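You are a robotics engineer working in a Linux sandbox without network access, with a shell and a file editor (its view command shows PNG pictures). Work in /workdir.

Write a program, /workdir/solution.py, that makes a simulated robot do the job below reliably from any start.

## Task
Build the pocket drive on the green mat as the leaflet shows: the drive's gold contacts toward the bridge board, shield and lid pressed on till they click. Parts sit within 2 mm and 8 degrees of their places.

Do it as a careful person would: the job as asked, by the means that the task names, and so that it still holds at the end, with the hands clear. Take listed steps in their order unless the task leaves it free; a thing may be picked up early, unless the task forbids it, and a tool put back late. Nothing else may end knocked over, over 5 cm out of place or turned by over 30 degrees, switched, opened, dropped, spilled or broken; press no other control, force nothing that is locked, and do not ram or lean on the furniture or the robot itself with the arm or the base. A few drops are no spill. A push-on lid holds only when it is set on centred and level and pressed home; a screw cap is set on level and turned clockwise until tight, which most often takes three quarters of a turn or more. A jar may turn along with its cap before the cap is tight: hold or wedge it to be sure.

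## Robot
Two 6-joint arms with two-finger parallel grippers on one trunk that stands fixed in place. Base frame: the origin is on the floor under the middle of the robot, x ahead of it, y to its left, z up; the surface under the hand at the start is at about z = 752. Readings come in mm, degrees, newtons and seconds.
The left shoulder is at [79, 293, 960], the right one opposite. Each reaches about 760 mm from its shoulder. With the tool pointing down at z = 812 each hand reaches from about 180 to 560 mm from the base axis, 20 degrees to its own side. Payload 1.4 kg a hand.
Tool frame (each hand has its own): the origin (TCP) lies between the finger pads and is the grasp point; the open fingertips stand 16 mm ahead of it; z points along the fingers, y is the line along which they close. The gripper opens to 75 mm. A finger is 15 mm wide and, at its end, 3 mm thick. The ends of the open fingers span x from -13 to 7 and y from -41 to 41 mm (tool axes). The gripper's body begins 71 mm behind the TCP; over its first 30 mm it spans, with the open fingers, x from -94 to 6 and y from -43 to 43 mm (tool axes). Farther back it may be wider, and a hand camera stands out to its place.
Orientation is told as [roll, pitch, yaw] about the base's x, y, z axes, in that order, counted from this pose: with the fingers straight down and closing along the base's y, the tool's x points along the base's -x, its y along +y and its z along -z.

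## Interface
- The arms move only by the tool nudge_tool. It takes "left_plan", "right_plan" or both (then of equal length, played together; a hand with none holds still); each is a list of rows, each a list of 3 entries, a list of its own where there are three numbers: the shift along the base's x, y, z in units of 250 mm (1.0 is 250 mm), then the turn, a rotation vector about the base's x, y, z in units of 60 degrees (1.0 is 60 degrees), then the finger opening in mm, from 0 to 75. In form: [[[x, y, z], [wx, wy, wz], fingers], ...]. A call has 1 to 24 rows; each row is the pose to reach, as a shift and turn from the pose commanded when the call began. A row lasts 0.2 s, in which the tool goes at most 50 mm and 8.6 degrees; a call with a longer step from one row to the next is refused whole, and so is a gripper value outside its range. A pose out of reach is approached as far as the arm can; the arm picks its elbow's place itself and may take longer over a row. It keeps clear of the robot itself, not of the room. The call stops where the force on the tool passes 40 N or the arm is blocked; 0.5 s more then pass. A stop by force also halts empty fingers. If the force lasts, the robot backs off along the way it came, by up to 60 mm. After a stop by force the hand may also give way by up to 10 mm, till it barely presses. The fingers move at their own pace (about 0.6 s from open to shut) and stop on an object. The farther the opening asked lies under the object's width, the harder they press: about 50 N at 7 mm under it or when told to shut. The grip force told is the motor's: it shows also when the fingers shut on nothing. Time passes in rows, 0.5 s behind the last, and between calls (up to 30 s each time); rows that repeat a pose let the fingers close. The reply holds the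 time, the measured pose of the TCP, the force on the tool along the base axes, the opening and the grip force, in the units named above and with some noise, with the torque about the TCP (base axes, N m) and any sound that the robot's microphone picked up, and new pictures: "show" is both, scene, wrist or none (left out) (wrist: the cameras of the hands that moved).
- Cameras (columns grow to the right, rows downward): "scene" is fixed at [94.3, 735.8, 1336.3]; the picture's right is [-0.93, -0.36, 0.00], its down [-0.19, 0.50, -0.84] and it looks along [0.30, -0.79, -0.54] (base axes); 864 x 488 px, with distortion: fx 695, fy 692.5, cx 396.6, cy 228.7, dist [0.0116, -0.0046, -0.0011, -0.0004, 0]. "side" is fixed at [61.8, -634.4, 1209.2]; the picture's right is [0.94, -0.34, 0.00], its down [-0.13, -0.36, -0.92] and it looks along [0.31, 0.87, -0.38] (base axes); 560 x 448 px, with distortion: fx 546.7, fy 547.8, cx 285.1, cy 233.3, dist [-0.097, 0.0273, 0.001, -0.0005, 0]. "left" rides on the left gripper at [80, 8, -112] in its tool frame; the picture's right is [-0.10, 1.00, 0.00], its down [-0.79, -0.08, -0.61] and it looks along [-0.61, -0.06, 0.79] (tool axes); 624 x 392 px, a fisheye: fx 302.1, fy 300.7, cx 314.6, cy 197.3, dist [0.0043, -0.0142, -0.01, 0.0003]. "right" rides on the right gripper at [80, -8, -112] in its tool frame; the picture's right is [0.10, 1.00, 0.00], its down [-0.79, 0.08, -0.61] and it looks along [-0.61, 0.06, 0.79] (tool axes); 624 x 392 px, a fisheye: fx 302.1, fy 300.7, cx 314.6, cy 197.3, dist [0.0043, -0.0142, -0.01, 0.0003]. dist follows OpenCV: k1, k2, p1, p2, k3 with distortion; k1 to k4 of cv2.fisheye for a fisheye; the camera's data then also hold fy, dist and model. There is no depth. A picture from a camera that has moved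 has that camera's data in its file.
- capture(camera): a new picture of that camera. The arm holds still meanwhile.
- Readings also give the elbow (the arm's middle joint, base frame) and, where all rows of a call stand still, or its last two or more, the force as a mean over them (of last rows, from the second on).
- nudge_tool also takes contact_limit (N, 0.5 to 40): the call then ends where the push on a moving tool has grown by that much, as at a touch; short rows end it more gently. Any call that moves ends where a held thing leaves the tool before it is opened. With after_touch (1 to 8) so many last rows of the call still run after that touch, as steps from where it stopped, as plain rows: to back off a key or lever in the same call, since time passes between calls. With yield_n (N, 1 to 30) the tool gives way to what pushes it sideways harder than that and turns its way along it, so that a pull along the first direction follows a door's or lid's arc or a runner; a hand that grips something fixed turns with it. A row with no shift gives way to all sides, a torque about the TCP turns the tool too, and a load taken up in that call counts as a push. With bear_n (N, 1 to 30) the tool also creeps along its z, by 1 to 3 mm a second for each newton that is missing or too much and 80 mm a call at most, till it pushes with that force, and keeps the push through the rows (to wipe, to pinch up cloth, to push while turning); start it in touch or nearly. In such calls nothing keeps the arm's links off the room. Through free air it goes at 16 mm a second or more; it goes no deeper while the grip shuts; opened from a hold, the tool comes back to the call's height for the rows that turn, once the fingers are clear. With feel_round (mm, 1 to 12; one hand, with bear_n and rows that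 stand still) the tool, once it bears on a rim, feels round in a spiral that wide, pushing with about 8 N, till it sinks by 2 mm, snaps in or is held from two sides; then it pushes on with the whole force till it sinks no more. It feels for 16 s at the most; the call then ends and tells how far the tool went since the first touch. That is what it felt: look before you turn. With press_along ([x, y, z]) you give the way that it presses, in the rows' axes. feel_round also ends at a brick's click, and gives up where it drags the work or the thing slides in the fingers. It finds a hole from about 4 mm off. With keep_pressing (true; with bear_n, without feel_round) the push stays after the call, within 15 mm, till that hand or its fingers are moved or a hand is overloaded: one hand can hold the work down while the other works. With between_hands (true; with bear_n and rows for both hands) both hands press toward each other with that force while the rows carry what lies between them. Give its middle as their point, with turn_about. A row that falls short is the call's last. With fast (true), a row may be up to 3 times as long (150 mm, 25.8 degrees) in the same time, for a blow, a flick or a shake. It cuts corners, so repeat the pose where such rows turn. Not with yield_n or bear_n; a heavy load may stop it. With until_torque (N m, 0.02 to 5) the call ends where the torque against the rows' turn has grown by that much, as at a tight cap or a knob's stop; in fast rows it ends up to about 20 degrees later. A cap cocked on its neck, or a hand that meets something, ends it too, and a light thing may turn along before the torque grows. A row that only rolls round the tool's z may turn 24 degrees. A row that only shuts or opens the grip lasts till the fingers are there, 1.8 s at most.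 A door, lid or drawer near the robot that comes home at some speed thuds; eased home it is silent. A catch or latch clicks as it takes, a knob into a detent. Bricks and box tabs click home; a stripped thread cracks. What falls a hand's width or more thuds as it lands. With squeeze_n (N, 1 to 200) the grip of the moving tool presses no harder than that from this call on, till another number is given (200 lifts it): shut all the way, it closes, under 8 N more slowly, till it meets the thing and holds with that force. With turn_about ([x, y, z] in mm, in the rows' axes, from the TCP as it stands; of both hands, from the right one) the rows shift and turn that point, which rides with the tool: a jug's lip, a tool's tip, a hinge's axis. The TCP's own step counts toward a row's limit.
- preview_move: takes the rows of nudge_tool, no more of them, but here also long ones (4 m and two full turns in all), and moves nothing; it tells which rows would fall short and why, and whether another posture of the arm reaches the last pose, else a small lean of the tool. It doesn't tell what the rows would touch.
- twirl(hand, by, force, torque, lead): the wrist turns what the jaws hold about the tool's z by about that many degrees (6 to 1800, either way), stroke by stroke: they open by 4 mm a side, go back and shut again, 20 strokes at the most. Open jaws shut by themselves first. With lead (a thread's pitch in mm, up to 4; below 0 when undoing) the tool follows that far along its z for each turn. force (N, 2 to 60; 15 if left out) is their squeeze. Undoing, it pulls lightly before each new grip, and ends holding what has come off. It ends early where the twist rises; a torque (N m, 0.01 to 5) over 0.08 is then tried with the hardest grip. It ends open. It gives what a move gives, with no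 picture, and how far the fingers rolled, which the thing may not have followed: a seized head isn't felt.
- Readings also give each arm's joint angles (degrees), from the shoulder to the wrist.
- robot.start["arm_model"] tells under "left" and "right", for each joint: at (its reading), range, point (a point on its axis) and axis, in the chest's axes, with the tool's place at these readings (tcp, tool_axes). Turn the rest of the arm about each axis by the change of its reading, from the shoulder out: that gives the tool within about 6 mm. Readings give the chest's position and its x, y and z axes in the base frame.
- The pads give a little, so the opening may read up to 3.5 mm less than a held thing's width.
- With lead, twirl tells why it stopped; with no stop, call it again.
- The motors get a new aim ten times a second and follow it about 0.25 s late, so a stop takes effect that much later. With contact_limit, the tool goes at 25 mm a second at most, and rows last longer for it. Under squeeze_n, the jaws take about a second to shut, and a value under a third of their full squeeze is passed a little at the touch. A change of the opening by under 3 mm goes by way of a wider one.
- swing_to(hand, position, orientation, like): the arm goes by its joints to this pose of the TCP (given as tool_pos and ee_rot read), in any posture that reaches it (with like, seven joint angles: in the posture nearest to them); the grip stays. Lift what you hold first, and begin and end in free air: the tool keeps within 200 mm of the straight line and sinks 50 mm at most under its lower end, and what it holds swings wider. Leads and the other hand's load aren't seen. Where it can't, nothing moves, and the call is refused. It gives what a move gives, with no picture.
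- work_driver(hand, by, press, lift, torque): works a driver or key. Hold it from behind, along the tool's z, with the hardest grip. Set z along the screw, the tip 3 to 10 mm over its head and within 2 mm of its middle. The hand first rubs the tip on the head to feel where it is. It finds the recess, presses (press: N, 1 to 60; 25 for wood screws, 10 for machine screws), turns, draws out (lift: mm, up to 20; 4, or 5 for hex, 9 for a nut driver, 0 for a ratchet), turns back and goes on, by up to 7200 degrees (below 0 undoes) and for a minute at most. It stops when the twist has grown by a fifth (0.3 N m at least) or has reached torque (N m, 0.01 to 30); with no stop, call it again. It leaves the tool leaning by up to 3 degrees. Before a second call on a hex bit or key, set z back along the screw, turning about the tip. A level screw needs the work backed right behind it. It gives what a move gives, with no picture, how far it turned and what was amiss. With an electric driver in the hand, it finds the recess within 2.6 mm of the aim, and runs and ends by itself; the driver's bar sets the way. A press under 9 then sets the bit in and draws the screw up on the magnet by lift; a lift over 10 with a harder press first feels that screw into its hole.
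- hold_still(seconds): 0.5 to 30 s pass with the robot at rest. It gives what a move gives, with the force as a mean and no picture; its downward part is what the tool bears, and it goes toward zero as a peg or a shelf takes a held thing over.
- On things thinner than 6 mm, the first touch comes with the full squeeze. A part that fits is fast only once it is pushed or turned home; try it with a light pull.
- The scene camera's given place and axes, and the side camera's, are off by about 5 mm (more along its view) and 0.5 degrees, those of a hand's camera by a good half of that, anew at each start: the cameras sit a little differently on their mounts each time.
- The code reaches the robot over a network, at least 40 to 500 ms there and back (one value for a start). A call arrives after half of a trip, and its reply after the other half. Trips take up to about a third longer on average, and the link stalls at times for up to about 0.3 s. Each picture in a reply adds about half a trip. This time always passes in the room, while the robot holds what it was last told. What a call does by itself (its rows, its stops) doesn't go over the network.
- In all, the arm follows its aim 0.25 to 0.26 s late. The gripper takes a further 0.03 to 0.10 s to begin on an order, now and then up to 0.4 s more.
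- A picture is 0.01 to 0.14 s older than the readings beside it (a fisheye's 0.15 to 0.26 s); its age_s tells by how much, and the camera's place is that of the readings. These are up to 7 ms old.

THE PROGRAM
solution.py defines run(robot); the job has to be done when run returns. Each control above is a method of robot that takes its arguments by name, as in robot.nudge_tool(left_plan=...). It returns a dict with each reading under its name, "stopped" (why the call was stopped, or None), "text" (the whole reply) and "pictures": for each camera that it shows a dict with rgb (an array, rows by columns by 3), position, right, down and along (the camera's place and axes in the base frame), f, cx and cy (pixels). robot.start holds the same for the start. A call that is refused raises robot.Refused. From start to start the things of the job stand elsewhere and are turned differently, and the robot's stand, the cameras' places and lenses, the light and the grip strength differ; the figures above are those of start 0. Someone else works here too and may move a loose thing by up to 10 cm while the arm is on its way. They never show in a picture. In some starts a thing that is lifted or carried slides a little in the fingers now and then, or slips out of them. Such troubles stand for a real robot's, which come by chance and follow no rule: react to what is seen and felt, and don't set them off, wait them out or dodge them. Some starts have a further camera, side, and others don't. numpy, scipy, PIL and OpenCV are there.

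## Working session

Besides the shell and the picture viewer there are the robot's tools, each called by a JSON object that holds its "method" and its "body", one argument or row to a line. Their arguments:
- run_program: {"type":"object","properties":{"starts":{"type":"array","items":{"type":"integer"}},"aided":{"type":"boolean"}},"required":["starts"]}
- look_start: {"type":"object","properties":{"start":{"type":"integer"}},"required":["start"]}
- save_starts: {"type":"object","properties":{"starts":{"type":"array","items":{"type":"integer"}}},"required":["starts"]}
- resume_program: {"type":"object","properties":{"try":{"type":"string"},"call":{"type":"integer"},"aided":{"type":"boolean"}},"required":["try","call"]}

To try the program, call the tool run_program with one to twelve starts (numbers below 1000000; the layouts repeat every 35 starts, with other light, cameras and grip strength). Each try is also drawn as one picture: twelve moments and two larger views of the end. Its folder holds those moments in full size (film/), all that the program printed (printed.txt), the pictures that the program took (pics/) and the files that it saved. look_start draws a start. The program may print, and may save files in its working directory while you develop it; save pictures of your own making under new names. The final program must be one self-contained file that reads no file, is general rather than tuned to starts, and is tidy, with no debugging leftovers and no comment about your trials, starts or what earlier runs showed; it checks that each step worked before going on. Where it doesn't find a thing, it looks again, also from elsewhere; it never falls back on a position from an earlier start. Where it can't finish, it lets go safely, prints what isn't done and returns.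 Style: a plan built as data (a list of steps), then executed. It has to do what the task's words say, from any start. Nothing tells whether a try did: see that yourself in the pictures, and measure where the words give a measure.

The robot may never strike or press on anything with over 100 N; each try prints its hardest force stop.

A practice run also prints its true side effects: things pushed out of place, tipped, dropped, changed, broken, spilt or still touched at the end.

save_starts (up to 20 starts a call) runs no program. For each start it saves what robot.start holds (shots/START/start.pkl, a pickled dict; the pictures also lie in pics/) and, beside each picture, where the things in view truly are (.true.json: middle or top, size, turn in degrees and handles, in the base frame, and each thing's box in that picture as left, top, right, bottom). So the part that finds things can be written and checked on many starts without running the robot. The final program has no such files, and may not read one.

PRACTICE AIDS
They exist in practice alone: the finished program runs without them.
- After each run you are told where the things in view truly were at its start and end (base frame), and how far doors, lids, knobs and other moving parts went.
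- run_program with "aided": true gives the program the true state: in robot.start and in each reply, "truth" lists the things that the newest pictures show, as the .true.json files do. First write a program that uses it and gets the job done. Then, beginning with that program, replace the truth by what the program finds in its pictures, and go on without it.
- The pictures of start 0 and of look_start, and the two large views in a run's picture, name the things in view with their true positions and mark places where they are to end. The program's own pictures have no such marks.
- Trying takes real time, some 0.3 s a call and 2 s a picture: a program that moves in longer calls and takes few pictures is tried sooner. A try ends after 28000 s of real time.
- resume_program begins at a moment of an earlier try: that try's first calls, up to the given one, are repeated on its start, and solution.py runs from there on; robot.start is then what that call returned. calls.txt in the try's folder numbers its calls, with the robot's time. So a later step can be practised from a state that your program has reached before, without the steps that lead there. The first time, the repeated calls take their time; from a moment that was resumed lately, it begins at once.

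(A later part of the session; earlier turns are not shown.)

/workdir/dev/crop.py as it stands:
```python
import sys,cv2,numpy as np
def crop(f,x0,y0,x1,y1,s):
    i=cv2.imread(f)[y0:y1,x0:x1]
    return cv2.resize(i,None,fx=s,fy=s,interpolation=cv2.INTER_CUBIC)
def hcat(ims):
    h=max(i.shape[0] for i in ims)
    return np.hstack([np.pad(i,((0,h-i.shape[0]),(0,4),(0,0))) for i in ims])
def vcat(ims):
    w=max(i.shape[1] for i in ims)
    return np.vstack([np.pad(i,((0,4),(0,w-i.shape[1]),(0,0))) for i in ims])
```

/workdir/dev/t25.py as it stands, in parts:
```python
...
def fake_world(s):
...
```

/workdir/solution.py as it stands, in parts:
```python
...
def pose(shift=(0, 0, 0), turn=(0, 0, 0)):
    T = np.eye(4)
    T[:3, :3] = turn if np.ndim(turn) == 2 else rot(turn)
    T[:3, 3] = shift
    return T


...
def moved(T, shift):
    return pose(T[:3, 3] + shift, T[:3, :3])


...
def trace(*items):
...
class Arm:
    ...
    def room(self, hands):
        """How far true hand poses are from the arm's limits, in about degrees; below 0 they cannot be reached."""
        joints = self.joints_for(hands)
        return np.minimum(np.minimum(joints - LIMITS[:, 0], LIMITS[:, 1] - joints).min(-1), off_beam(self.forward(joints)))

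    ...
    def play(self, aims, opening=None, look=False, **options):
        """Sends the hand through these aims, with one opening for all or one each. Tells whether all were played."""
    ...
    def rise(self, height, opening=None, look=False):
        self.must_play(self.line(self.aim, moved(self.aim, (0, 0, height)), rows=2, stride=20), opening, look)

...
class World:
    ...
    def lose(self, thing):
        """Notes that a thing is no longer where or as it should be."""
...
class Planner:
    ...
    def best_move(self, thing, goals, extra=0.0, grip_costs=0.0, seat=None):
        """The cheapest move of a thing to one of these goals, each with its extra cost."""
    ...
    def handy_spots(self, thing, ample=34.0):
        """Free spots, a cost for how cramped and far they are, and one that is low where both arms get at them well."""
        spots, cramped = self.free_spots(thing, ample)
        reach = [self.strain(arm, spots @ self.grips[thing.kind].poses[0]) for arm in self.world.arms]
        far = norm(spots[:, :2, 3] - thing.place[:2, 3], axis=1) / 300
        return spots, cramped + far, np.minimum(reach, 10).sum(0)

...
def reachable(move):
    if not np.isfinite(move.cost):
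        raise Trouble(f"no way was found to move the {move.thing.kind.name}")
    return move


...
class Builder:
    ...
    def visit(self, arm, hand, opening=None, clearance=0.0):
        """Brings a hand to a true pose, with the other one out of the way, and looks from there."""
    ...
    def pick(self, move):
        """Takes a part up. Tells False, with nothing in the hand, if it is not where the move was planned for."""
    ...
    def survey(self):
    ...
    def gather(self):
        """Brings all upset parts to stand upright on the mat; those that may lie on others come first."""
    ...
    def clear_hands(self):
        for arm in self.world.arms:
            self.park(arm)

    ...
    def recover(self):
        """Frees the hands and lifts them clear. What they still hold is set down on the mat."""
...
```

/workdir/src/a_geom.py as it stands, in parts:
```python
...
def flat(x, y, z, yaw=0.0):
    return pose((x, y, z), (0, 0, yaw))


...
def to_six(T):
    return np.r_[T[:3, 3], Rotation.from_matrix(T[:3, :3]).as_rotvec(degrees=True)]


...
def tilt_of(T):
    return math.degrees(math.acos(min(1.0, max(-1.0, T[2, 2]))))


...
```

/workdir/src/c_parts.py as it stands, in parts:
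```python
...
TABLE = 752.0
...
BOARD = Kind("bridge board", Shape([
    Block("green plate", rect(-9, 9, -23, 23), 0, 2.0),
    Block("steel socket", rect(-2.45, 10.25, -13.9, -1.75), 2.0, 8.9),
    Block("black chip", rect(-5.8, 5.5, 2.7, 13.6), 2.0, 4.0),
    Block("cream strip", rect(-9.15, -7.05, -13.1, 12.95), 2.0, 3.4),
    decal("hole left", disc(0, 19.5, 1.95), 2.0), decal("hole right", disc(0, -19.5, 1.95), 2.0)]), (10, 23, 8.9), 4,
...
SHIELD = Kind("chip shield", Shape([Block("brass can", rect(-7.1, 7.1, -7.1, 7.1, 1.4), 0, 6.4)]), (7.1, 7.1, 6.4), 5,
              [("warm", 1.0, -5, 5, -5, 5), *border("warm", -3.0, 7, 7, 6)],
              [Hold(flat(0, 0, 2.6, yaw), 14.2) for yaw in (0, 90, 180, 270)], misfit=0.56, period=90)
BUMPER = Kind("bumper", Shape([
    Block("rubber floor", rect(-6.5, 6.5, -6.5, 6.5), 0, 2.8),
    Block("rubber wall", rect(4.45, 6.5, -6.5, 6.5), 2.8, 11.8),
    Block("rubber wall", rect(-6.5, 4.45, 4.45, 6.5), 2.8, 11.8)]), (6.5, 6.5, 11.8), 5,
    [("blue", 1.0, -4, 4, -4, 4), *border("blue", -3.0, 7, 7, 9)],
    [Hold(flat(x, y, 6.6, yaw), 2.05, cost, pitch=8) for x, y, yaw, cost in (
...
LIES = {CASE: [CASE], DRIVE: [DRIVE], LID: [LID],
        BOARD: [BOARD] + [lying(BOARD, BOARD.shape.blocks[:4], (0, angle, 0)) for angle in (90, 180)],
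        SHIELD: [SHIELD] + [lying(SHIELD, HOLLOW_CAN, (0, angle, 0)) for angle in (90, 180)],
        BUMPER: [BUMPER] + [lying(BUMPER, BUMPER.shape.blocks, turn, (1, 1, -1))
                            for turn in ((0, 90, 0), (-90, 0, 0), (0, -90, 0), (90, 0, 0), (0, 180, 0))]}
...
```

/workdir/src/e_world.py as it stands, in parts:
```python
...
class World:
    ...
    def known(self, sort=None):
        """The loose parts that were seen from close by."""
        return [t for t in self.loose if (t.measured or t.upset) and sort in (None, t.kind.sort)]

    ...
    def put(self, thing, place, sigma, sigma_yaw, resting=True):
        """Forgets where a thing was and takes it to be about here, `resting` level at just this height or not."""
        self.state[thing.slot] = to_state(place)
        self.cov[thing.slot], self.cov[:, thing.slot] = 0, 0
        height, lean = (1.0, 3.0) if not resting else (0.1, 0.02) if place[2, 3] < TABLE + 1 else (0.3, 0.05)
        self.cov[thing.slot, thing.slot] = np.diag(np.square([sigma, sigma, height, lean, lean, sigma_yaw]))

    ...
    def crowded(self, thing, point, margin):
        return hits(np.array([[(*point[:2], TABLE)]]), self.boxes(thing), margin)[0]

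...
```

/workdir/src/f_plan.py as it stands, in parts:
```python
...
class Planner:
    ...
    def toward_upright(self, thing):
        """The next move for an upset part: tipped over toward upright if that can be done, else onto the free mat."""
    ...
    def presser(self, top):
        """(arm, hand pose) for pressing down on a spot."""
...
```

```bash
cd /workdir && sed -n 1,330p src/g_job.py
```

```text
# ---------------------------------------------------------------- handling

SQUEEZE = 30.0
CLEAR = 17.0
HOVER = 22.0
HIGH = 110.0
FIRM_PRESS, PRESS_LIMIT = 12.0, 32.0
SAG_ON_GRIP = 0.7
PRESS_SPOTS = {SHIELD: (0.0, 0.0), LID: (0.0, 28.0, -28.0)}
# How far a fitted part may seem to be from its seat: sideways, upward at its highest corner, and in yaw.
TOLERANCES = {BOARD: (1.7, 2.6, 5.0), BUMPER: (1.7, 1.9, 7.0), DRIVE: (2.0, 3.5, 3.0)}


def height_at(off, x):
    """How high a part that is so far off its seat stands at x along it."""
    return off[2] - x * math.radians(off[4])


class Aim:
    """Where to land a part next, given the landings that missed its seat."""

    def __init__(self, sigmas):
        self.grid = np.mgrid[-2:2.01:0.1, -2:2.01:0.1].transpose(1, 2, 0)
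        self.belief = np.exp(-np.square(self.grid / sigmas).sum(-1) / 2)

    def missed(self, offset):
        self.belief *= 1 - 0.85 * (np.abs(self.grid - offset).max(-1) < 0.6)

    def target(self, seat):
        chance = cv2.GaussianBlur(self.belief, (0, 0), 5)
        return seat @ flat(*self.grid[np.unravel_index(chance.argmax(), chance.shape)], 0)


class Builder:
    def __init__(self, robot):
        self.robot, self.world = robot, World(robot)
        self.planner = Planner(self.world)
        self.parked, self.started, self.case_placed, self.last_sight = set(), False, False, None

    # -------- moving and looking

    def park(self, arm):
        if arm in self.parked:
            return
        if arm.hand[2, 3] < TABLE + HIGH:
            arm.rise(12.0)
        goal = flat(300, 380 * arm.side, TABLE + 197)
        inward = arm.base[:2] - arm.aim[:2, 3]
        inward *= max(0.0, 1 - 400 / norm(inward))
        lifted = moved(arm.aim, (*inward, max(0.0, TABLE + HIGH - arm.aim[2, 3])))
        arm.must_play(arm.line(arm.aim, lifted) + arm.arc(lifted, goal))
        self.parked.add(arm)

    def visit(self, arm, hand, opening=None, clearance=0.0):
        """Brings a hand to a true pose, with the other one out of the way, and looks from there."""
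        self.park(self.world.arms[arm.side > 0])
        if arm in self.parked:
            clearance = max(clearance, 60.0)
        self.parked.discard(arm)
        self.world.active = arm
        arm.travel(hand, opening, clearance)
        return self.world.see(arm)

    def look_at(self, point, distance=190.0, arms=None, unlike=(), lean=0.0):
        """A picture of a point, from another side than these yaws if that can be; None if no camera gets there."""
        options = []
        for arm in arms or self.world.arms:
            margin = 50.0 * (self.world.close_looks[arm] < 2)
            options.append((*self.planner.viewpoint(arm, np.array(point), distance + margin, unlike, lean), arm))
        cost, hand, arm = min(options, key=lambda option: option[0])
        if not np.isfinite(cost):
            return None
        try:
            return self.visit(arm, hand, 75.0, 25.0 * (self.world.close_looks[arm] < 2))
        except OutOfReach:
            return None

    def look_round(self, point, count, distance=170.0, unlike=(), lean=0.0):
        """Pictures of a point from so many sides, by an arm whose errors are known."""
        unlike = list(unlike)
        for _ in range(count):
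            arms = [arm for arm in self.world.arms if self.world.close_looks[arm] >= 4]
            sight = self.look_at(point, distance, arms, unlike, lean) or self.look_at(point, distance, None, unlike, lean)
            if sight is not None:
                unlike.append(yaw_of(sight.arm.hand))
                yield sight

    def take_in(self, sight, wanted=None):
        """Checks all that should show well in a picture, and notes what else it seems to show."""
        world = self.world
        for thing in sorted(world.loose, key=lambda t: (not t.measured, not t.kind.big, -t.score)):
            if thing.upset or not (thing.kind.big or world.close_looks[sight.arm]):
                continue
            near = norm(thing.middle - sight.camera[:3, 3]) < (320 if thing.kind.big else 250)
            if thing is not wanted and not (near and world.in_view(sight, thing) > 0.9):
                continue
            if thing.measured:
                if thing.kind.big and not world.spot(sight, thing):
                    if self.case_placed:
                        world.lose(thing)
                    else:
                        thing.measured, thing.score = False, 1.0
            elif world.missing(thing.kind) and not world.taken(thing.middle, thing.kind):
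                if not world.hunt(sight, thing, 50.0 + 90.0 * (thing is wanted)):
                    thing.score -= 0.5 + 1.0 * (thing is wanted)
        known = world.known()
        world.loose = [t for t in world.loose if t in known or (
            t.score > 0.3 and world.missing(t.kind) and not any(other.covers(t.middle, 4) for other in known))]
        world.glance(sight.view, sight.camera, sight.gain)
        lead = next((t for kind in (DRIVE, BOARD) for t in world.known(kind) if t.place[2, 3] > ON_REST - 3), None)
        if lead is not None and not self.case_placed:
            frame = lead.place @ inv(ON_TRAY[lead.kind])
            for kind in (kind for kind in ON_TRAY if world.missing(kind) and not world.fixtures):
                world.add(kind, frame @ ON_TRAY[kind], 1.95)
            world.fixtures = [(frame @ TRAY[0], TRAY[1])]

    def sweep_points(self):
        low, high = self.world.mat_bounds()
        shares = [(0.3, 0.8), (0.72, 0.8), (0.72, 0.5), (0.3, 0.5), (0.3, 0.2), (0.72, 0.2)]
        return [(*(low + share * (high - low)), TABLE) for share in np.array(shares)]

    def find(self, kind):
        """Looks, first where something like it was seen and then all over the mat, till all of a kind are known."""
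        world = self.world
        sweep, looks = [(point, distance) for distance in (270.0, 210.0) for point in self.sweep_points()], []

        def sides_tried(thing):
            return [yaw for place, yaw in looks if apart(place, thing.place)[0] < 25]

        for _ in range(30):
            hints = [t for t in world.loose if t.kind is kind and t not in world.known() and len(sides_tried(t)) < 3]
            if not world.missing(kind) or not (hints or sweep):
                break
            hint = max(hints, key=lambda t: t.score - 0.3 * len(sides_tried(t)), default=None)
            if hint is not None:
                sight = self.look_at(hint.place[:3, 3], unlike=sides_tried(hint))
                looks.append((hint.place, yaw_of(sight.arm.hand) if sight else 0.0))
            else:
                sight = self.look_at(*sweep.pop(0), unlike=[yaw_of(arm.hand) for arm in world.arms])
            if sight is not None:
                self.take_in(sight, hint)
                self.calibrate(sight.arm)
        for _ in range(world.missing(kind)):
            world.lose(world.add(kind, flat(*self.sweep_points()[3]), 0.0))

    def calibrate(self, arm):
        """Looks at large parts from several sides till the arm's errors are known."""
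        world = self.world
        for attempt in range(8):
            if world.close_looks[arm] >= 4:
                return
            large = sorted((t for t in world.loose if t.kind.big and not t.upset),
                           key=lambda t: norm(t.middle - arm.base) - 100 * t.score)
            if large:
                thing = large[attempt // 2 % len(large)]
                sight = self.look_at(thing.place[:3, 3], arms=[arm], unlike=[yaw_of(arm.hand)] * bool(attempt))
            else:
                thing, sight = None, self.look_at(self.sweep_points()[attempt % 6], 270.0, arms=[arm])
            if sight is not None:
                self.take_in(sight, thing)
        if world.close_looks[arm] < 2:
            raise Trouble(f"the {arm.name} arm could not take its bearings")

    def examine(self, thing):
        """Finds an upset part, and works out from several sides how it lies."""
        world, last, big = self.world, thing.middle, thing.kind.big
        thing.measured = False
        nearest = sorted(self.sweep_points(), key=lambda point: norm(point - last))
        looks = [(last, 190.0 + 40 * big, 0.1), (last, 240.0, 0.25)]
        for point, distance, laxness in looks + [(point, 250.0, lax) for lax in (0.05, 0.25) for point in nearest]:
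            sight = self.look_at(point, distance, unlike=[yaw_of(arm.hand) for arm in world.arms] * (distance > 235))
            if sight is None:
                continue
            world.steady(sight)
            guesses = world.search(sight, thing, laxness)
            if guesses and apart(guesses[0].place, sight.camera)[0] > 215 + 60 * big:
                sight = self.look_at(guesses[0].place[:3, 3], 170.0 + 30 * big) or sight
                world.steady(sight)
                guesses = world.search(sight, thing, 0.25)
            if not guesses:
                continue
            others = self.look_round(guesses[0].place[:3, 3], 2, 160.0 + 30 * big, [yaw_of(sight.arm.hand)],
                                     30.0 * (thing.kind.sort is SHIELD))
            for other in itertools.chain([sight], others):
                if other is not sight:
                    world.steady(other)
                for guess in guesses:
                    guess.add(other.view, other.gain, inv(other.camera), 0.25)
            best = min(guesses, key=lambda g: np.mean(g.misfits) * (1 + 0.1 * abs(g.kind.up[2] - thing.likely_up)))
            trace("examined", thing.kind.name, LIES[best.kind.sort].index(best.kind), sorted((LIES[g.kind.sort].index(g.kind), np.array(g.misfits)) for g in guesses), to_state(best.place))
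            trace_truth(thing.kind.name.split()[-1])
            if sum(misfit < 1 for misfit in best.misfits) >= 2:
                return world.adopt(thing, best)
        raise NotFound(f"the {thing.kind.name} was not found")

    # -------- taking up and putting down

    def pick(self, move):
        """Takes a part up. Tells False, with nothing in the hand, if it is not where the move was planned for."""
        world, arm, thing = self.world, move.arm, move.thing
        trace("move", arm.name, thing.kind.name, to_six(move.pick), to_six(move.goal), move.cost, move.seat is not None)
        if world.close_looks[arm] < 4:
            self.calibrate(arm)
            return False
        planned = thing.place
        sight = self.visit(arm, planned @ move.pick @ flat(0, 0, HOVER), 75.0)
        hover = arm.hand
        world.steady(sight, thing)
        if thing.upset:
            world.measure(sight, thing, 0.3)
        elif not world.spot(sight, thing, 0.3):
            world.lose(thing)
            raise Trouble(f"the {thing.kind.name} is not where it was")
        distance, angle = apart(planned, thing.place)
        trace("pick", thing.kind.name, to_six(thing.place), "moved", distance, angle, "doubt", world.height_doubt(arm))
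        trace_truth(thing.kind.name.split()[-1])
        if distance > 8 or angle > 10 or apart(hover, arm.hand)[0] > 5:
            return False
        arm.set_fingers(move.opening)
        self.grasp(move, thing.place, move.pick)
        return True

    def grasp(self, move, place, grip):
        """Comes down round a part with the fingers open, grips it and lifts it a little."""
        world, arm, thing = self.world, move.arm, move.thing
        thing.move = move
        try:
            arm.settle(moved(place @ grip, (0, 0, SAG_ON_GRIP)), thing.kind.half[2] + 4.0)
            arm.set_fingers(0.0, squeeze_n=SQUEEZE)
            off = to_six(inv(grip) @ inv(place) @ arm.hand)
            trace("gripped", off, arm.width, move.width)
            if arm.width < EMPTY or abs(arm.width + PAD_GIVE - move.width) > (6.0 if thing.upset else 1.5):
                raise Trouble(f"the fingers did not close on the {thing.kind.name} as they should")
        except Trouble:
            thing.failed_holds.append(move.hold)
            world.lose(thing)
            raise
        thing.failed_holds = []
        world.take(arm, thing, inv(grip @ from_six(off * (1, 0, 1, 0, 1, 0))))
        arm.rise(14.0, look=True)
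        self.check_held(world.see(arm))

    def check_held(self, sight):
        thing = sight.arm.held
        in_hand = self.world.measure_held(sight)
        if in_hand is not None:
            thing.in_hand = in_hand
        elif not thing.upset:
            thing.upset = True
            raise Trouble(f"the {thing.kind.name} does not sit in the fingers as it should")

    def let_go(self, arm, gap):
        arm.ease_open(min(75.0, arm.width + gap))
        self.world.release(arm)
        arm.rise(18.0)

    def set_down(self, move):
        arm, thing = move.arm, move.thing
        hand = move.goal @ move.grip
        self.check_held(self.visit(arm, moved(hand, (0, 0, HOVER))))
        points = np.vstack([carry(thing.in_hand, thing.kind.shape.points), finger_points(2.0)])
        arm.drop_to(moved(hand, (0, 0, TABLE - carry(hand, points)[:, 2].min() - 2.0)), 16.0, look=False)
        for _ in range(3):
            if arm.pressing() < 1.0:
                arm.shift(2.0)
        self.let_go(arm, 9.5)
        thing.likely_up = round(move.goal[2, :3] @ thing.kind.up + 0.01)

    # -------- fitting

    def locate_case(self, sight):
        world = self.world
        world.disturb(world.case, 0.3)
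        if not world.spot(sight, world.case, 0.12):
            world.lose(world.case)
            raise Trouble("the case is not where it was")

    def observe(self, arm, where):
        """Looks how far the held part is from a pose in the case. The lid hides the case, so the readings have to do."""
        sight, thing = self.world.see(arm), arm.held
        self.last_sight = sight
        if thing.kind.big:
            self.check_held(sight)
        if thing.kind is not LID:
            self.locate_case(sight)
        trace_truth(thing.kind.name.split()[-1], "lower", "bridge")
        return to_six(inv(where) @ inv(self.world.case.place) @ thing.place)

    def hand_for(self, arm, where):
        return self.world.case.place @ where @ inv(arm.held.in_hand)

    def lower(self, arm, where, height, touching=False):
        """Brings the held part down to this height over a pose in the case, where it may be `touching` something."""
        goal = moved(where, (0, 0, height))
        arm.drop_to(self.hand_for(arm, goal), max(8.0, CLEAR - goal[2, 3]))
        arm.learn_lag(touching)

    def touch_down(self, move):
        """Rests a small part on the case's floor to learn how high it sits in the fingers, and regrips it if need be."""
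        arm, thing, spot = move.arm, move.thing, pose(TOUCH_SPOT, move.seat[:3, :3])
        for _ in range(3):
            self.lower(arm, spot, -3.5, touching=True)
            for _ in range(3):
                if arm.pressing() < 2.2:
                    arm.shift(2.0, look=True)
            off = self.observe(arm, spot)
            thing.in_hand = thing.gripped = thing.in_hand @ flat(0, 0, -off[2])
            wrong = (inv(thing.in_hand) - move.grip)[2, 3]
            trace("touch", off, "pressing", arm.pressing(), "grip off by", wrong)
            self.check_held(self.last_sight)
            if -2.3 < wrong < 2.0:
                return
            self.regrip(move)
        raise Trouble(f"the {thing.kind.name} cannot be held at the right height")

    def regrip(self, move):
        """Lets go of the part where it stands on the case's floor, and grips it anew."""
        place = flat(*move.thing.place[:2, 3], TABLE + FLOOR, yaw_of(move.thing.place))
        move.arm.ease_open(move.width + PICK_GAPS[1])
        self.grasp(move, place, move.grip)

    def follow(self, move, poses):
        """Takes the held part through these poses in the case, and tells how far from its seat it is then."""
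        move.arm.must_play([move.arm.command_for(self.hand_for(move.arm, where)) for where in poses], look=True)
        return self.observe(move.arm, move.seat)

    def land(self, move, target):
        """Sets a small part on its seat, or on what is in the way, and tells how far from the seat it came to rest."""
```

```bash
cd /workdir && sed -n 330,600p src/g_job.py
```

```text
        """Sets a small part on its seat, or on what is in the way, and tells how far from the seat it came to rest."""
        arm, kind = move.arm, move.thing.kind
        self.lower(arm, target, max(-OVERSHOOT, ENTRY[kind] - 4.5), touching=True)
        off = self.observe(arm, move.seat)
        trace("landed", kind.name, off, "pressing", arm.pressing())
        for _ in range(4):
            if kind is BOARD and 0.7 < off[2] < ENTRY[kind] - 0.7 and arm.pressing() < 4.0:
                arm.shift(off[2] + 1.5, look=True)
                off = self.observe(arm, move.seat)
                trace("deeper", off, "pressing", arm.pressing())
        return off

    def land_drive(self, move, target):
        """Lowers one end of the drive between its bumpers, slides it against them and lays the other end down."""
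        arm = move.arm
        edge = DRIVE.half[0] * (1 if to_six(move.grip @ move.thing.in_hand)[4] > -2.0 else -1)
        hover = end_first(target, edge, DRIVE_HOVER)
        for attempt in range(6):
            self.lower(arm, hover, 0.0)
            off = self.observe(arm, hover)
            trace("drive hover", edge, off)
            if (np.abs(off[:2]) < np.multiply((1.2, 0.4), 1 + attempt / 5)).all():
                break
        arm.shift(DRIVE_HOVER[1] + off[2] - DRIVE_HOOKED[1], look=True)
        off = self.observe(arm, move.seat)
        trace("hooked", off, height_at(off, edge), "pressing", arm.pressing())
        if height_at(off, edge) < ENTRY[DRIVE] - 1.5:
            off = self.follow(move, [end_first(target, edge, step) for step in DRIVE_WAY_IN])
            trace("slid in", off, height_at(off, edge), height_at(off, -edge), "pressing", arm.pressing())
            if height_at(off, -edge) < ENTRY[DRIVE] - 1.0:
                off = self.follow(move, [end_first(target, edge, step) for step in DRIVE_WAY_DOWN])
                trace("laid", off, "pressing", arm.pressing())
        return np.r_[0.0, off[1], max(height_at(off, edge), height_at(off, -edge)) - 2.0]

    def land_lid(self, move, target):
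        """Hooks the lid over the board end and lays it down. Drawn against the posts, it squares the case up to itself."""
        arm, edge = move.arm, LID_EDGE
        hooked = end_first(target, edge, LID_HOOKED)
        self.lower(arm, lid_aside(move.seat, move.grip), 0.0)
        self.check_held(sight := self.world.see(arm))
        self.locate_case(sight)
        self.lower(arm, hooked, 7.0)
        trace("lid hover", self.observe(arm, hooked))
        self.lower(arm, hooked, 0.0, touching=True)
        first = off = self.observe(arm, move.seat)
        trace("hooked", off, height_at(off, edge), "pressing", arm.pressing())
        if height_at(off, edge) < LID_HOOKED[1] + 1.8:
            off = self.follow(move, [end_first(target, edge, step) for step in LID_WAY])
            trace("laid", off, "pressing", arm.pressing())
        self.world.disturb(self.world.case, 3.0)
        return np.r_[0.0, first[1], off[2] + 0.5 * abs(off[4]) - 0.5]

    def insert(self, move):
        world, arm, thing, seat, kind = self.world, move.arm, move.thing, move.seat, move.thing.kind
        first = moved(seat, (0, 0, ENTRY[kind] + 6.0)) if kind.big else pose(np.add(TOUCH_SPOT, (0, 0, 16.0)), seat[:3, :3])
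        sight = self.visit(arm, self.hand_for(arm, lid_aside(move.seat, move.grip) if kind is LID else first))
        self.check_held(sight)
        self.locate_case(sight)
        aim, arm.snapped = Aim((0.01 if kind.big else 0.5, 0.5)), False
        land = {LID: self.land_lid, DRIVE: self.land_drive}.get(kind, self.land)
        for attempt in range(5 if kind.big else 9):
            if attempt % 3 == 0 and not kind.big:
                self.touch_down(move)
                self.lower(arm, seat, ENTRY[kind] + 4.0)
                trace("hover", self.observe(arm, seat))
            off = land(move, aim.target(seat))
            if arm.snapped or (off[2] < 1.0 and np.abs(off[:2]).max() < 1.8):
                self.let_go(arm, RELEASE_GAP)
                world.fit_in(thing, seat)
                thing.checked, thing.pressed, thing.clicked = False, False, arm.snapped
                return
            aim.missed(off[:2])
        raise Trouble(f"the {kind.name} does not go into its place")

    def free_seats(self, kind):
        seats = SEATS[kind]
        if kind is SHIELD and self.world.inside(BOARD):
            seats = [self.world.inside(BOARD)[0].seat @ inv(SEATS[BOARD][0]) @ seat for seat in seats]
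        return [seat for seat in seats if all(apart(seat, t.seat)[0] > 5 for t in self.world.inside(kind))]

    # -------- the steps of the plan

    def survey(self):
        world, pictures = self.world, self.robot.start["pictures"]
        if not self.started:
            self.started = True
            views = [View(pictures[name]) for name in ("scene", "side") if name in pictures]
            views = [(view, view.told, mat_gain(view.rgb)) for view in views]
            views += [(sight.view, sight.camera, sight.gain) for sight in map(world.see, world.arms)]
            views = [(view, camera, gain) for view, camera, gain in views if gain is not None]
            for view in views:
                world.map_mat(*view, 1.0)
            for view in views:
                world.glance(*view)
        for kind in [*COUNTS] * 2:
            self.find(kind)
        for t in world.loose:
            trace("found", t.kind.name, t.measured, t.upset, world.state[t.slot])

    def gather(self):
        """Brings all upset parts to stand upright on the mat; those that may lie on others come first."""
        order = [CASE, LID, DRIVE, SHIELD, BUMPER, BOARD]
        for _ in range(20):
            upset = sorted((t for t in self.world.loose if t.upset), key=lambda t: order.index(t.kind.sort))
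            if not upset:
                return
            self.examine(upset[0])
            if upset[0].upset:
                move = self.planner.toward_upright(upset[0])
                if self.pick(move):
                    self.set_down(move)
        raise Trouble(f"the {upset[0].kind.name} cannot be stood upright")

    def place_case(self):
        for _ in range(8):
            todo = [(kind, [seat]) for kind in SEATS if kind is not SHIELD for seat in self.free_seats(kind)]
            todo += [(SHIELD, SEATS[SHIELD])] * (not self.world.inside(SHIELD))
            move = self.planner.toward_site(todo, content=self.case_placed)
            if move is None:
                self.case_placed = True
                return
            if self.pick(move):
                self.set_down(move)
                self.case_placed = move.final
                for sight in self.look_round(move.goal[:3, 3], 1, 190.0):
                    self.locate_case(sight)
        raise Trouble("the case could not be brought within reach")

    def fit(self, kind, count=1):
        for _ in range(10):
            if len(self.world.inside(kind)) >= count:
                return
            if any(t.upset for t in self.world.loose) or self.world.missing(kind):
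                raise Trouble("a part is not where it was")
            move = self.planner.toward_seat(self.world.known(kind), self.free_seats(kind))
            if self.pick(move):
                (self.set_down if move.seat is None else self.insert)(move)
        raise Trouble(f"the {kind.name} could not be brought to the case")

    def check(self, *kinds):
        """Looks from several sides whether these parts sit in their seats, as far as nothing covers them."""
        world = self.world
        things = [t for t in world.fitted if t.kind in kinds and not t.checked and not world.inside(LID)
                  and not (t.kind is BUMPER and world.inside(DRIVE))]
        if not things:
            return
        seats = [min(SEATS[t.kind], key=lambda seat: apart(seat, t.seat)[0]) for t in things]
        guesses = {t: Guess(t.kind, t.shape, seat, 1.5, 0.15) for t, seat in zip(things, seats)}
        for count, sight in enumerate(self.look_round(world.case.middle, 4), 1):
            self.locate_case(sight)
            for thing, guess in guesses.items():
                guess.add(world.without_neighbours(sight, thing), sight.gain, inv(sight.camera) @ world.case.place, 0.22)
                off = guess.offset
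                sizes = np.abs(off[:2]).max(), off[2] + np.radians(np.abs(off[3:5])) @ thing.kind.half[1::-1], abs(off[5])
                thing.checked = sum(m < 1 for m in guess.misfits) >= 2 and np.less(sizes, TOLERANCES[thing.kind]).all()
                trace("checked", thing.kind.name, off, sizes[1], thing.checked)
            if all(thing.checked for thing in things):
                break
        trace_truth("bumper", "bridge", "drive", "shield")
        for thing, guess in guesses.items():
            if thing.checked:
                world.fit_in(thing, guess.start @ from_six(guess.offset * (1, 1, 0, 0, 0, 1)))
            else:
                world.lose(thing)
        if not all(thing.checked for thing in things):
            raise Trouble(f"a {next(t for t in things if not t.checked).kind.name} sits askew")

    def press(self, kind):
        """Presses on a fitted part with the shut fingers till it clicks, or firmly if it clicked as it was set on."""
        world = self.world
        thing = world.inside(kind)[0]
        for along in PRESS_SPOTS[kind]:
            if thing.clicked and thing.pressed:
                break
            arm, top = self.planner.presser(thing.place @ flat(along, 0, kind.half[2]))
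            spot = inv(thing.place) @ top
            world.measure(self.visit(arm, moved(top, (0, 0, 12.0)), 75.0), world.case, 0.12)
            top = thing.place @ spot
            arm.snapped, limit = False, FIRM_PRESS if thing.clicked else PRESS_LIMIT
            arm.set_fingers(1.0)
            arm.drop_to(moved(top, (0, 0, -4.0)), 14.0, look=False)
            while not arm.snapped and arm.force[2] < limit and arm.pressing() < 20.0 and arm.hand[2, 3] > top[2, 3] - 6:
                arm.shift(2.5)
            arm.rise(max(0.0, arm.pressing()) + 16.0, look=True)
            thing.clicked, thing.pressed = thing.clicked or arm.snapped, True
            trace_truth(kind.name.split()[-1], "lower", "bridge")
        if not thing.clicked:
            world.lose(thing)
            raise Trouble(f"the {kind.name} did not click")
        if kind is SHIELD and not world.inside(BOARD)[0].riders:
            world.fasten(thing, world.inside(BOARD)[0])
            world.inside(BOARD)[0].checked = False

    def clear_hands(self):
        for arm in self.world.arms:
            self.park(arm)

    # -------- when something went wrong

    def recover(self):
        """Frees the hands and lifts them clear. What they still hold is set down on the mat."""
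        world = self.world
        for thing in world.fitted:
            thing.checked = False
        for arm in (arm for arm in world.arms if arm not in self.parked):
            if arm.held is not None and arm.opening == 0:
                arm.play([arm.aim] * 5)
            if arm.held is not None and (arm.opening > 0 or arm.dropped_at is not None or arm.width < max(EMPTY, arm.held_width / 8)):
                world.lose(arm.held)
            if arm.held is None and arm.opening < 70:
                arm.ease_open(min(75.0, max(arm.opening, arm.width + PICK_GAPS[1])))
            elif arm.held is not None:
                arm.held.upset, arm.held_width = True, arm.width
            arm.play(arm.way_up(arm.aim[2, 3] + max(0.0, TABLE + 40 - arm.hand[2, 3]))[1] or [arm.aim])
            if arm.held is not None:
                self.set_down(self.planner.rest_for(arm))

    def give_up(self):
        """Lets go of all, low over the mat if that can still be done, and takes the hands away."""
        for attempt in range(3):
            try:
                if attempt == 2:
                    for arm in self.world.arms:
                        arm.ease_open(75.0)
                        arm.held = None
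                else:
                    self.recover()
                return self.clear_hands()
            except (Trouble, self.robot.Refused):
                continue


# ---------------------------------------------------------------- the plan

PATIENCE = 18

PLAN = [("find the parts", Builder.survey),
        ("stand up parts that fell or sit askew", Builder.gather),
        ("bring the case within reach", Builder.place_case),
        ("bridge board onto its pins", Builder.fit, BOARD),
        ("check the bridge board", Builder.check, BOARD),
        ("shield over the chip", Builder.fit, SHIELD),
        ("press the shield till it clicks", Builder.press, SHIELD),
        *[(f"bumper {count} into its pocket", Builder.fit, BUMPER, count) for count in (1, 2, 3, 4)],
        ("check the bumpers", Builder.check, BOARD, BUMPER),
        ("drive between the bumpers, contacts toward the board", Builder.fit, DRIVE),
        ("check the drive", Builder.check, DRIVE),
        ("lid on", Builder.fit, LID),
        ("press the lid till it clicks", Builder.press, LID),
        ("hands clear", Builder.clear_hands)]


def run(robot):
    """Works through the plan. After a trouble it starts at the top again; each step skips what is done already."""
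    builder, number, patience = Builder(robot), 0, PATIENCE
    while patience > 0:
        try:
            if patience < PATIENCE:
                builder.recover()
            for number, (name, action, *arguments) in enumerate(PLAN):
                trace("=====", name)
                action(builder, *arguments)
            print("The pocket drive is built.")
            return
        except (Trouble, robot.Refused) as trouble:
            trace("TROUBLE", trouble)
            print(f"{PLAN[number][0]}: {trouble}"[:120])
            patience -= getattr(trouble, "weight", 1)
    builder.give_up()
    print("Not done: " + "; ".join(name for name, *_ in PLAN[number:-1]))
```

```bash
cd /workdir/dev && cat t25.py && cat lib.py && nproc
```

```text
from t16 import *
class Fake: pass
def fake_world(s):
    T=truths(s); rb=Fake(); rb.start=st=pickle.load(open(f'/workdir/shots/{s}/start.pkl','rb'))
    w=World(rb)
    for c in ('scene','side'):
        v=View(st['pictures'][c]); g=mat_gain(v.rgb)
        if g is not None: w.map_mat(v,v.told,g,1.0)
    for a in w.arms:
        v=View(st['pictures'][a.name]); g=mat_gain(v.rgb)
        if g is not None: w.map_mat(v.masked(Shape(finger_blocks(75,True)).cover(v,a.tips,6)),v.told,g,1.0)
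    lo,hi=w.mat_bounds(); hi[1]=min(hi[1],lo[1]+500)
    w.green[:]=((w.plot.xy>lo)&(w.plot.xy<hi)).all(-1); w.bounds=None
    for t in T:
        if t['name'] in NAMES:
            k,z=NAMES[t['name']]; th=w.add(k,flat(*t['centre'][:2],ON_REST if k in ON_TRAY else TABLE,t['yaw']),2); th.measured=True
            if k is BOARD: w.fixtures=[(th.place@TRAY[0],TRAY[1])]
    return w
def desc(m):
    g=to_six(m.grip); return '%s%s(p%d,r%d,w%d,%.0f)'%(m.thing.kind.name[:2],m.arm.name[0].upper(),round(np.degrees(np.arcsin(m.grip[2,0]))),round(np.degrees(np.arcsin(m.pick[2,1]))),m.width,m.cost)+('' if m.seat is not None else '>%d,%d,%d'%(*m.goal[:2,3],yaw_of(m.goal)))
if __name__=='__main__':
  for s in map(int,sys.argv[1:]):
    w=fake_world(s); P=Planner(w); t0=time.time(); out=[]
    todo=[(k,SEATS[k]) for k in (BOARD,SHIELD)]+[(BUMPER,[p]) for p in POCKETS]+[(k,SEATS[k]) for k in (DRIVE,LID)]
    try:
        for i in range(4):
            m=P.toward_site(todo,False)
            if m is None: break
            out.append(desc(m)); w.put(w.case,m.goal,1,1); w.active=m.arm
        t1=time.time()-t0
        left=list(POCKETS)
        for k,seats in todo:
            for i in range(4):
                m=P.toward_seat([t for t in w.loose if t.kind is k],left if k is BUMPER else seats); out.append(desc(m)); w.active=m.arm
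                if m.seat is not None:
                    w.fit_in(m.thing,m.seat); left=[p for p in left if p is not m.seat]; break
                w.put(m.thing,m.goal,1,1)
            else: out.append('LOOP')
    except Trouble as e: out.append('TROUBLE '+str(e))
    print(s,' '.join(out),'%.0f/%.0fs'%(t1,time.time()-t0),flush=True)
import sys,os,glob,pickle,json,time
os.environ.setdefault('OPENBLAS_NUM_THREADS','1')
for _f in sorted(glob.glob('/workdir/src/[a-z]_*.py')): exec(compile(open(_f).read(),_f,'exec'))
sys.path.insert(0,'/workdir/dev')
from crop import hcat,vcat
def loadpic(path):
    path=path[:-4] if path.endswith('.png') else path
    d=json.load(open(path+'.json')); d['rgb']=cv2.imread(path+'.png')[...,::-1]
    return View(d)
def overlay(view,items,s=5,pad=10,box=None,plain=False):
    px=np.vstack([view.project(carry(T,sh.points)) for sh,T in items])
    lo=np.maximum(px.min(0)-pad,0).astype(int); hi=np.minimum(px.max(0)+pad,(view.width,view.height)).astype(int)
    if box is not None: lo,hi=np.array(box[:2]),np.array(box[2:])
    im=cv2.resize(view.rgb[lo[1]:hi[1],lo[0]:hi[0],::-1],None,fx=s,fy=s,interpolation=cv2.INTER_CUBIC)
    if plain: return im
    for sh,T in items:
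        c,o=sh.draw(view,T,np.r_[lo,hi-lo],s); l=sh.label[o][c]
        e=np.zeros(l.shape,bool); e[:-1]|=l[1:]!=l[:-1]; e[:,:-1]|=l[:,1:]!=l[:,:-1]
        im[e]=(0,0,255)
    return im
def rectify(view,T,x0,x1,y0,y1,z,s):
    X,Y=np.meshgrid(np.arange(x0,x1,1/s)+.5/s,np.arange(y1,y0,-1/s)-.5/s)
    px=view.project(carry(T,np.dstack([X,Y,np.full_like(X,z)]))).astype(np.float32)
    return cv2.remap(view.rgb[...,::-1],px[...,0],px[...,1],cv2.INTER_CUBIC)
np.set_printoptions(suppress=True,precision=2,linewidth=170)
2
```

```bash
cd /workdir/dev && (python t25.py $(seq 0 17) > /tmp/p1.txt 2>&1 &  python t25.py $(seq 18 34) > /tmp/p2.txt 2>&1; wait); cat /tmp/p1.txt /tmp/p2.txt | sed -E 's/(bu|ch|br)[LR]\(p(0|8|-8),r0,w[0-9]+,[0-9]\) //g' | cut -c1-260
```

```text
0 drL(p0,r0,w53,1) liR(p0,r0,w63,1) 3/7s
1 buR(p16,r0,w13,14)>488,-40,119 drL(p8,r0,w53,2) liR(p8,r0,w63,9)>524,-112,119 liR(p0,r0,w63,0) 3/8s
2 drL(p0,r0,w53,1) liL(p0,r0,w63,0) 5/8s
3 caL(p16,r0,w64,18)>368,-22,-30 drL(p0,r0,w53,1) liR(p0,r0,w63,1) 7/12s
4 caL(p32,r0,w64,31)>404,34,150 drL(p0,r0,w53,1) liR(p8,r0,w63,1) 10/13s
5 caR(p-16,r0,w64,18)>346,-52,29 buR(p-8,r0,w13,13)>508,-142,-90 drL(p0,r0,w53,1) liR(p0,r0,w63,1) 7/12s
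6 caR(p8,r0,w64,16)>424,60,-30 buL(p32,r0,w13,25)>514,96,-30 drL(p0,r0,w53,1) liL(p0,r0,w63,0) 11/15s
7 caR(p0,r0,w64,12)>310,34,-150 drL(p0,r0,w53,0) liL(p0,r0,w63,0) 7/13s
8 buR(p0,r0,w2,9)>446,-32,59 buR(p0,r0,w2,9)>428,-68,119 buR(p8,r0,w2,10)>428,-68,150 drR(p38,r-5,w53,43)>446,-50,-150 drL(p0,r0,w53,1) liL(p38,r6,w63,49)>374,-50,-90 liL(p0,r0,w63,0) 4/14s
9 caL(p24,r0,w64,29)>406,42,-120 buL(p32,r0,w13,23)>514,96,-120 drL(p0,r0,w53,0) liR(p16,r0,w63,13)>388,-102,-120 liL(p0,r0,w63,1) 8/12s
10 caR(p24,r0,w64,30)>488,-252,0 buR(p16,r0,w13,14)>560,-180,180 drR(p16,r0,w53,11)>488,-72,119 drR(p0,r0,w53,1) liR(p0,r0,w63,0) 8/12s
11 caL(p-16,r0,w64,24)>328,124,-120 drL(p0,r0,w53,1) liL(p32,r0,w63,21)>472,16,-120 liL(p0,r0,w63,0) 7/12s
12 caL(p0,r0,w64,18)>392,26,-120 buL(p38,r0,w13,29)>500,80,-30 drL(p0,r0,w53,0) liR(p32,r0,w63,22)>500,-64,180 liR(p8,r0,w63,1) 9/13s
13 caL(p32,r0,w64,32)>398,44,-30 drL(p0,r-2,w53,15)>362,-46,150 drR(p0,r0,w53,1) liR(p0,r0,w63,1) 7/11s
14 drL(p0,r0,w53,0) liL(p-8,r0,w63,4) 3/7s
15 caR(p0,r0,w64,13)>418,46,-30 buR(p0,r0,w2,9)>346,-116,29 drL(p0,r0,w53,1) liL(p0,r0,w63,1) 9/13s
16 caR(p-8,r0,w64,22)>344,78,-59 buR(p0,r0,w2,9)>344,-102,-150 drL(p-8,r-5,w53,22)>326,-66,-120 drR(p0,r0,w53,1) liR(p0,r0,w63,0) 8/12s
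17 caL(p38,r0,w64,45)>400,2,180 drL(p-8,r-9,w53,32)>400,128,89 drL(p0,r0,w53,0) liR(p0,r0,w63,1) 7/11s
18 caL(p0,r0,w64,12)>362,2,-150 buL(p24,r0,w13,18)>488,38,59 buR(p24,r0,w13,18)>542,-142,-90 buL(p32,r0,w13,24)>488,38,150 drL(p0,r0,w53,0) liR(p0,r0,w63,1) 8/14s
19 buL(p38,r0,w13,60)>468,16,-150 drL(p8,r0,w53,11)>468,16,-59 drR(p0,r0,w53,2) liR(p24,r0,w63,15)>522,-110,119 liR(p0,r0,w63,0) 5/10s
20 caR(p-8,r0,w64,15)>292,-134,-120 buR(p-8,r0,w2,12)>274,-242,0 drL(p8,r0,w53,2) liR(p0,r0,w63,1) 8/12s
21 caL(p24,r0,w1,42)>396,48,-30 buR(p8,r0,w2,10)>450,-42,59 drL(p0,r13,w53,43)>540,138,89 drL(p0,r0,w53,1) liR(p8,r0,w63,3) 9/13s
22 caR(p24,r0,w1,34)>330,-16,180 buL(p0,r0,w2,12)>528,110,59 buR(p24,r0,w13,19)>528,-142,180 drL(p0,r0,w53,1) liR(p0,r0,w63,1) 8/14s
23 buL(p0,r0,w2,9)>358,-30,0 drL(p0,r0,w53,8)>286,-48,0 drR(p0,r0,w53,1) liR(p0,r0,w63,0) 5/10s
24 drL(p0,r0,w53,0) liL(p8,r0,w63,1) 4/7s
25 caR(p0,r0,w64,21)>406,-26,150 drL(p0,r5,w53,20)>406,82,-30 drR(p0,r0,w53,1) liR(p8,r0,w63,1) 8/13s
26 caR(p24,r0,w64,22)>402,56,-30 buR(p24,r0,w13,18)>528,-106,-150 drL(p0,r0,w53,1) liR(p0,r0,w63,1) 9/14s
27 brR(p24,r0,w12,15)>378,-88,-59 chR(p16,r0,w14,13)>396,-88,29 buR(p0,r0,w2,10)>504,-142,29 drL(p32,r0,w53,26)>378,-106,-120 drL(p0,r0,w53,0) liR(p8,r0,w63,1) 4/10s
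28 caL(p0,r0,w64,13)>346,-50,29 drL(p0,r0,w53,1) liR(p0,r0,w63,1) 7/10s
29 drL(p0,r0,w53,0) liR(p-8,r0,w63,11)>402,-10,150 liL(p0,r0,w63,1) 4/8s
30 caL(p0,r0,w64,14)>400,38,-30 drL(p0,r0,w53,1) liR(p0,r0,w63,1) 9/13s
31 caL(p0,r0,w64,13)>338,-30,-120 drL(p0,r0,w53,1) liR(p0,r0,w63,1) 7/10s
32 caL(p0,r0,w64,13)>354,38,150 drL(p0,r0,w53,1) liR(p8,r0,w63,1) 7/11s
33 caR(p16,r0,w64,23)>326,-110,119 drL(p8,r0,w53,3) liR(p0,r0,w63,1) 7/10s
34 drL(p0,r0,w53,0) liL(p0,r0,w63,0) 4/8s
```

```bash
cd /workdir/dev && cat > t70.py <<'EOF'
from t25 import *
w=fake_world(14); P=Planner(w)
for sort,kinds in LIES.items():
    for i,k in enumerate(kinds):
        tips=list(P.tips(k))
        print(sort.name,i,np.array(k.up),np.array(k.half),[(to_six(t)[2:].round(1).tolist(),int(np.isfinite(c).sum())) for t,c in tips])
rng=np.random.default_rng(0)
for a in w.arms: w.close_looks[a]=5
for sort in (BUMPER,SHIELD,BOARD):
  for i,k in enumerate(LIES[sort][1:],1):
    out=[]
    for rep in range(5):
        w=fake_world(14); P.world=w
        th=w.known(sort)[0]; th.kind=k; th.upset=True
        while True:
            p=flat(rng.uniform(280,560),rng.uniform(-200,200),TABLE,rng.uniform(0,360))
            if not w.crowded(th,p[:3,3],15): break
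        w.put(th,p,1,1); s=''
        try:
          for n in range(4):
            m=P.toward_upright(th); tilt=tilt_of(m.goal)
            s+='%s%.0f(c%.0f,p%.0f) '%(m.arm.name[0],tilt,m.cost,np.degrees(np.arcsin(m.grip[2,0])))
            if tilt>30: break
            w.put(th,m.goal,1,1)
        except Trouble as e: s+='TROUBLE'
        out.append(s)
    print(sort.name,i,' | '.join(out),flush=True)
print(P.presser(flat(400,0,770)) if False else '')
EOF
python t70.py
```

```text
case 0 [0 0 1] [55 32 12] []
drive 0 [0 0 1] [39.  27.   7.9] []
lid 0 [0 0 1] [55.  32.  11.8] []
bridge board 0 [0 0 1] [10.  23.   8.9] []
bridge board 1 [1. 0. 0.] [ 4.45 23.   19.4 ] [([3.3, 0.0, -62.0, 0.0], 6)]
bridge board 2 [ 0.  0. -1.] [ 9.7 23.   8.9] [([21.2, 78.6, 0.0, 0.0], 2), ([17.1, -62.0, 0.0, 0.0], 7), ([6.0, 0.0, 62.0, 0.0], 6), ([9.2, 0.0, -72.0, 0.0], 3)]
chip shield 0 [0 0 1] [7.1 7.1 6.4] []
chip shield 1 [1. 0. 0.] [ 3.2  7.1 14.2] [([2.8, 0.0, -62.0, 0.0], 6)]
chip shield 2 [ 0.  0. -1.] [7.1 7.1 6.4] [([7.0, 80.0, 0.0, 0.0], 1), ([7.0, -80.0, 0.0, 0.0], 1), ([7.0, 0.0, 80.0, 0.0], 1), ([7.0, 0.0, -80.0, 0.0], 1)]
bumper 0 [0 0 1] [ 6.5  6.5 11.8] []
bumper 1 [1. 0. 0.] [ 5.9  6.5 13. ] [([5.2, 0.0, -62.0, 0.0], 6)]
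bumper 2 [0. 1. 0.] [ 6.5  5.9 13. ] [([5.2, 62.0, 0.0, 0.0], 6)]
bumper 3 [-1. -0.  0.] [ 5.9  6.5 13. ] [([5.2, 0.0, 62.0, 0.0], 6)]
bumper 4 [ 0. -1.  0.] [ 6.5  5.9 13. ] [([5.2, -62.0, 0.0, 0.0], 6)]
bumper 5 [ 0.  0. -1.] [ 6.5  6.5 11.8] [([5.7, 62.0, 0.0, 0.0], 6), ([5.7, -62.0, 0.0, 0.0], 6), ([5.7, 0.0, 62.0, 0.0], 6), ([5.7, 0.0, -62.0, 0.0], 6)]
bumper 1 r0(c9,p0) r62(c12,p-16)  | l62(c8,p-16)  | l0(c11,p0) r62(c12,p-16)  | r62(c18,p32)  | l0(c10,p0) l62(c8,p-16) 
bumper 2 r62(c7,p-16)  | l62(c18,p32)  | l0(c14,p16) r62(c7,p-16)  | r62(c10,p-16)  | r62(c17,p32) 
bumper 3 r0(c12,p8) r62(c8,p-16)  | l62(c18,p32)  | r62(c16,p32)  | r62(c38,p-16)  | r62(c16,p32) 
bumper 4 r62(c16,p32)  | r62(c12,p-16)  | l62(c6,p-16)  | r62(c16,p32)  | r62(c16,p32) 
bumper 5 l62(c10,p-16)  | r62(c8,p-16)  | l62(c7,p-16)  | r62(c8,p-16)  | l62(c7,p-16) 
chip shield 1 r62(c18,p32)  | l62(c9,p-16)  | l62(c8,p-16)  | r62(c18,p32)  | r0(c11,p8) l62(c8,p-16) 
chip shield 2 l80(c30,p46)  | r80(c29,p46)  | r80(c30,p46)  | r80(c33,p46)  | l80(c31,p46) 
bridge board 1 r0(c12,p8) l62(c11,p-24)  | r62(c13,p-16)  | r62(c13,p-16)  | l62(c54,p32)  | l62(c13,p-24) 
bridge board 2 l62(c11,p-16)  | r62(c12,p-16)  | r62(c11,p24)  | r72(c21,p-31)  | r62(c12,p24) 
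```

```bash
cd /workdir && cat > dev/drop_run.py <<'EOF'


def run(robot):
    b = Builder(robot); w = b.world; P = b.planner
    rng = np.random.default_rng(int(abs(robot.start["left_tool_pos"][0]) * 10))
    def guarded(action, *args):
        for attempt in range(5):
            try:
                if attempt:
                    b.recover(); b.survey(); b.gather()
                return action(*args)
            except (Trouble, robot.Refused) as trouble:
                trace("TROUBLE", trouble); print(str(trouble)[:100])
    def drop(kind):
        things = w.known(kind); thing = things[rng.integers(len(things))]
        for _ in range(4):
            spots, costs, unhandy = P.handy_spots(thing, 45.0)
            move = reachable(P.best_move(thing, spots, costs + unhandy + rng.uniform(0, 6, len(spots))))
            if b.pick(move):
                break
        arm = move.arm
        for _ in range(50):
            hand = moved(move.goal @ move.grip, (0, 0, 40)) @ pose(turn=(rng.uniform(-25, 25), rng.uniform(-35, 25), 0))
            if arm.room(hand) > 5:
                break
        b.visit(arm, hand)
        a = rng.uniform(0, 6.28); step = np.array([math.cos(a), math.sin(a), 0]) * 15
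        arm.play([moved(arm.aim, step * k) for k in (-1, -2, -2)])
        arm.play([moved(arm.aim, step * k) for k in (1, 2, 3, 4)], 40.0)
        trace("===== DROPPED", kind.name)
        w.lose(thing)
        arm.rise(15.0)
    guarded(b.survey)
    for kind in DROPS:
        guarded(drop, kind)
        guarded(b.gather)
        trace("===== GATHERED", [(t.kind.name, t.upset) for t in w.loose if t.upset])
    b.clear_hands()
EOF
cat src/[a-z]_*.py > solution.py && echo "DROPS = [BUMPER, SHIELD, BUMPER, BOARD, BUMPER, SHIELD]" >> solution.py && cat dev/drop_run.py >> solution.py && python -c "import ast;ast.parse(open('solution.py').read())"; cat dev/sum.py; cat dev/tr.sh
```

```text
"""sum.py RUN... : short account of runs: troubles, landings of big parts, and the last truth in the case frame"""
import sys,re,glob,os
from t31 import *
for run in sys.argv[1:]:
  for d in sorted(glob.glob(f'/workdir/runs/{run}*')):
    run=os.path.basename(d); print('==',run)
    for l in open(d+'/trace.txt'):
        if re.search(os.environ.get('P','TROUBLE|drive hover|hooked|slid in|laid|checked drive'),l): print('  ',re.sub(r' +',' ',l.strip()).replace('[ ','[')[:int(os.environ.get('W',130))])
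    last={}
    for n,c in calls(run).items():
        tr=c['reply'].get('truth') or []
        if any(t['name']=='lower case half' for t in tr): last=tr
    if last and not os.environ.get('Q'):
        case=next(t for t in last if t['name']=='lower case half'); out=[]
        for t in last:
            if t is not case and math.dist(t['centre'][:2],case['centre'][:2])<62:
                q=carry(inv(flat(*case['centre'],case['yaw'])),t['centre']); out.append(f"{t['name'].split()[-1][:3]} {q[0]:.0f},{q[1]:.0f},{t['centre'][2]-752:.0f} y{wrap(t['yaw']-case['yaw']):.0f} t{t['tilt']}")
        print('   end:',' | '.join(out))
#!/bin/sh
# tr.sh RUN FROM TO : trace lines of these calls, shortened
awk -v a=${2:-0} -v b=${3:-9999} '$1>=a && $1<=b' /workdir/runs/$1/trace.txt | sed -E 's/ +/ /g; s/\[ /[/g; s/ \]/]/g; s/ q \[[^]]*\]//; s/(lower case half|blue corner |green bridge |brass chip |small bare |ribbed case )/ /' | grep -v -E "${V:-^$}" | cut -c1-${W:-170}
```

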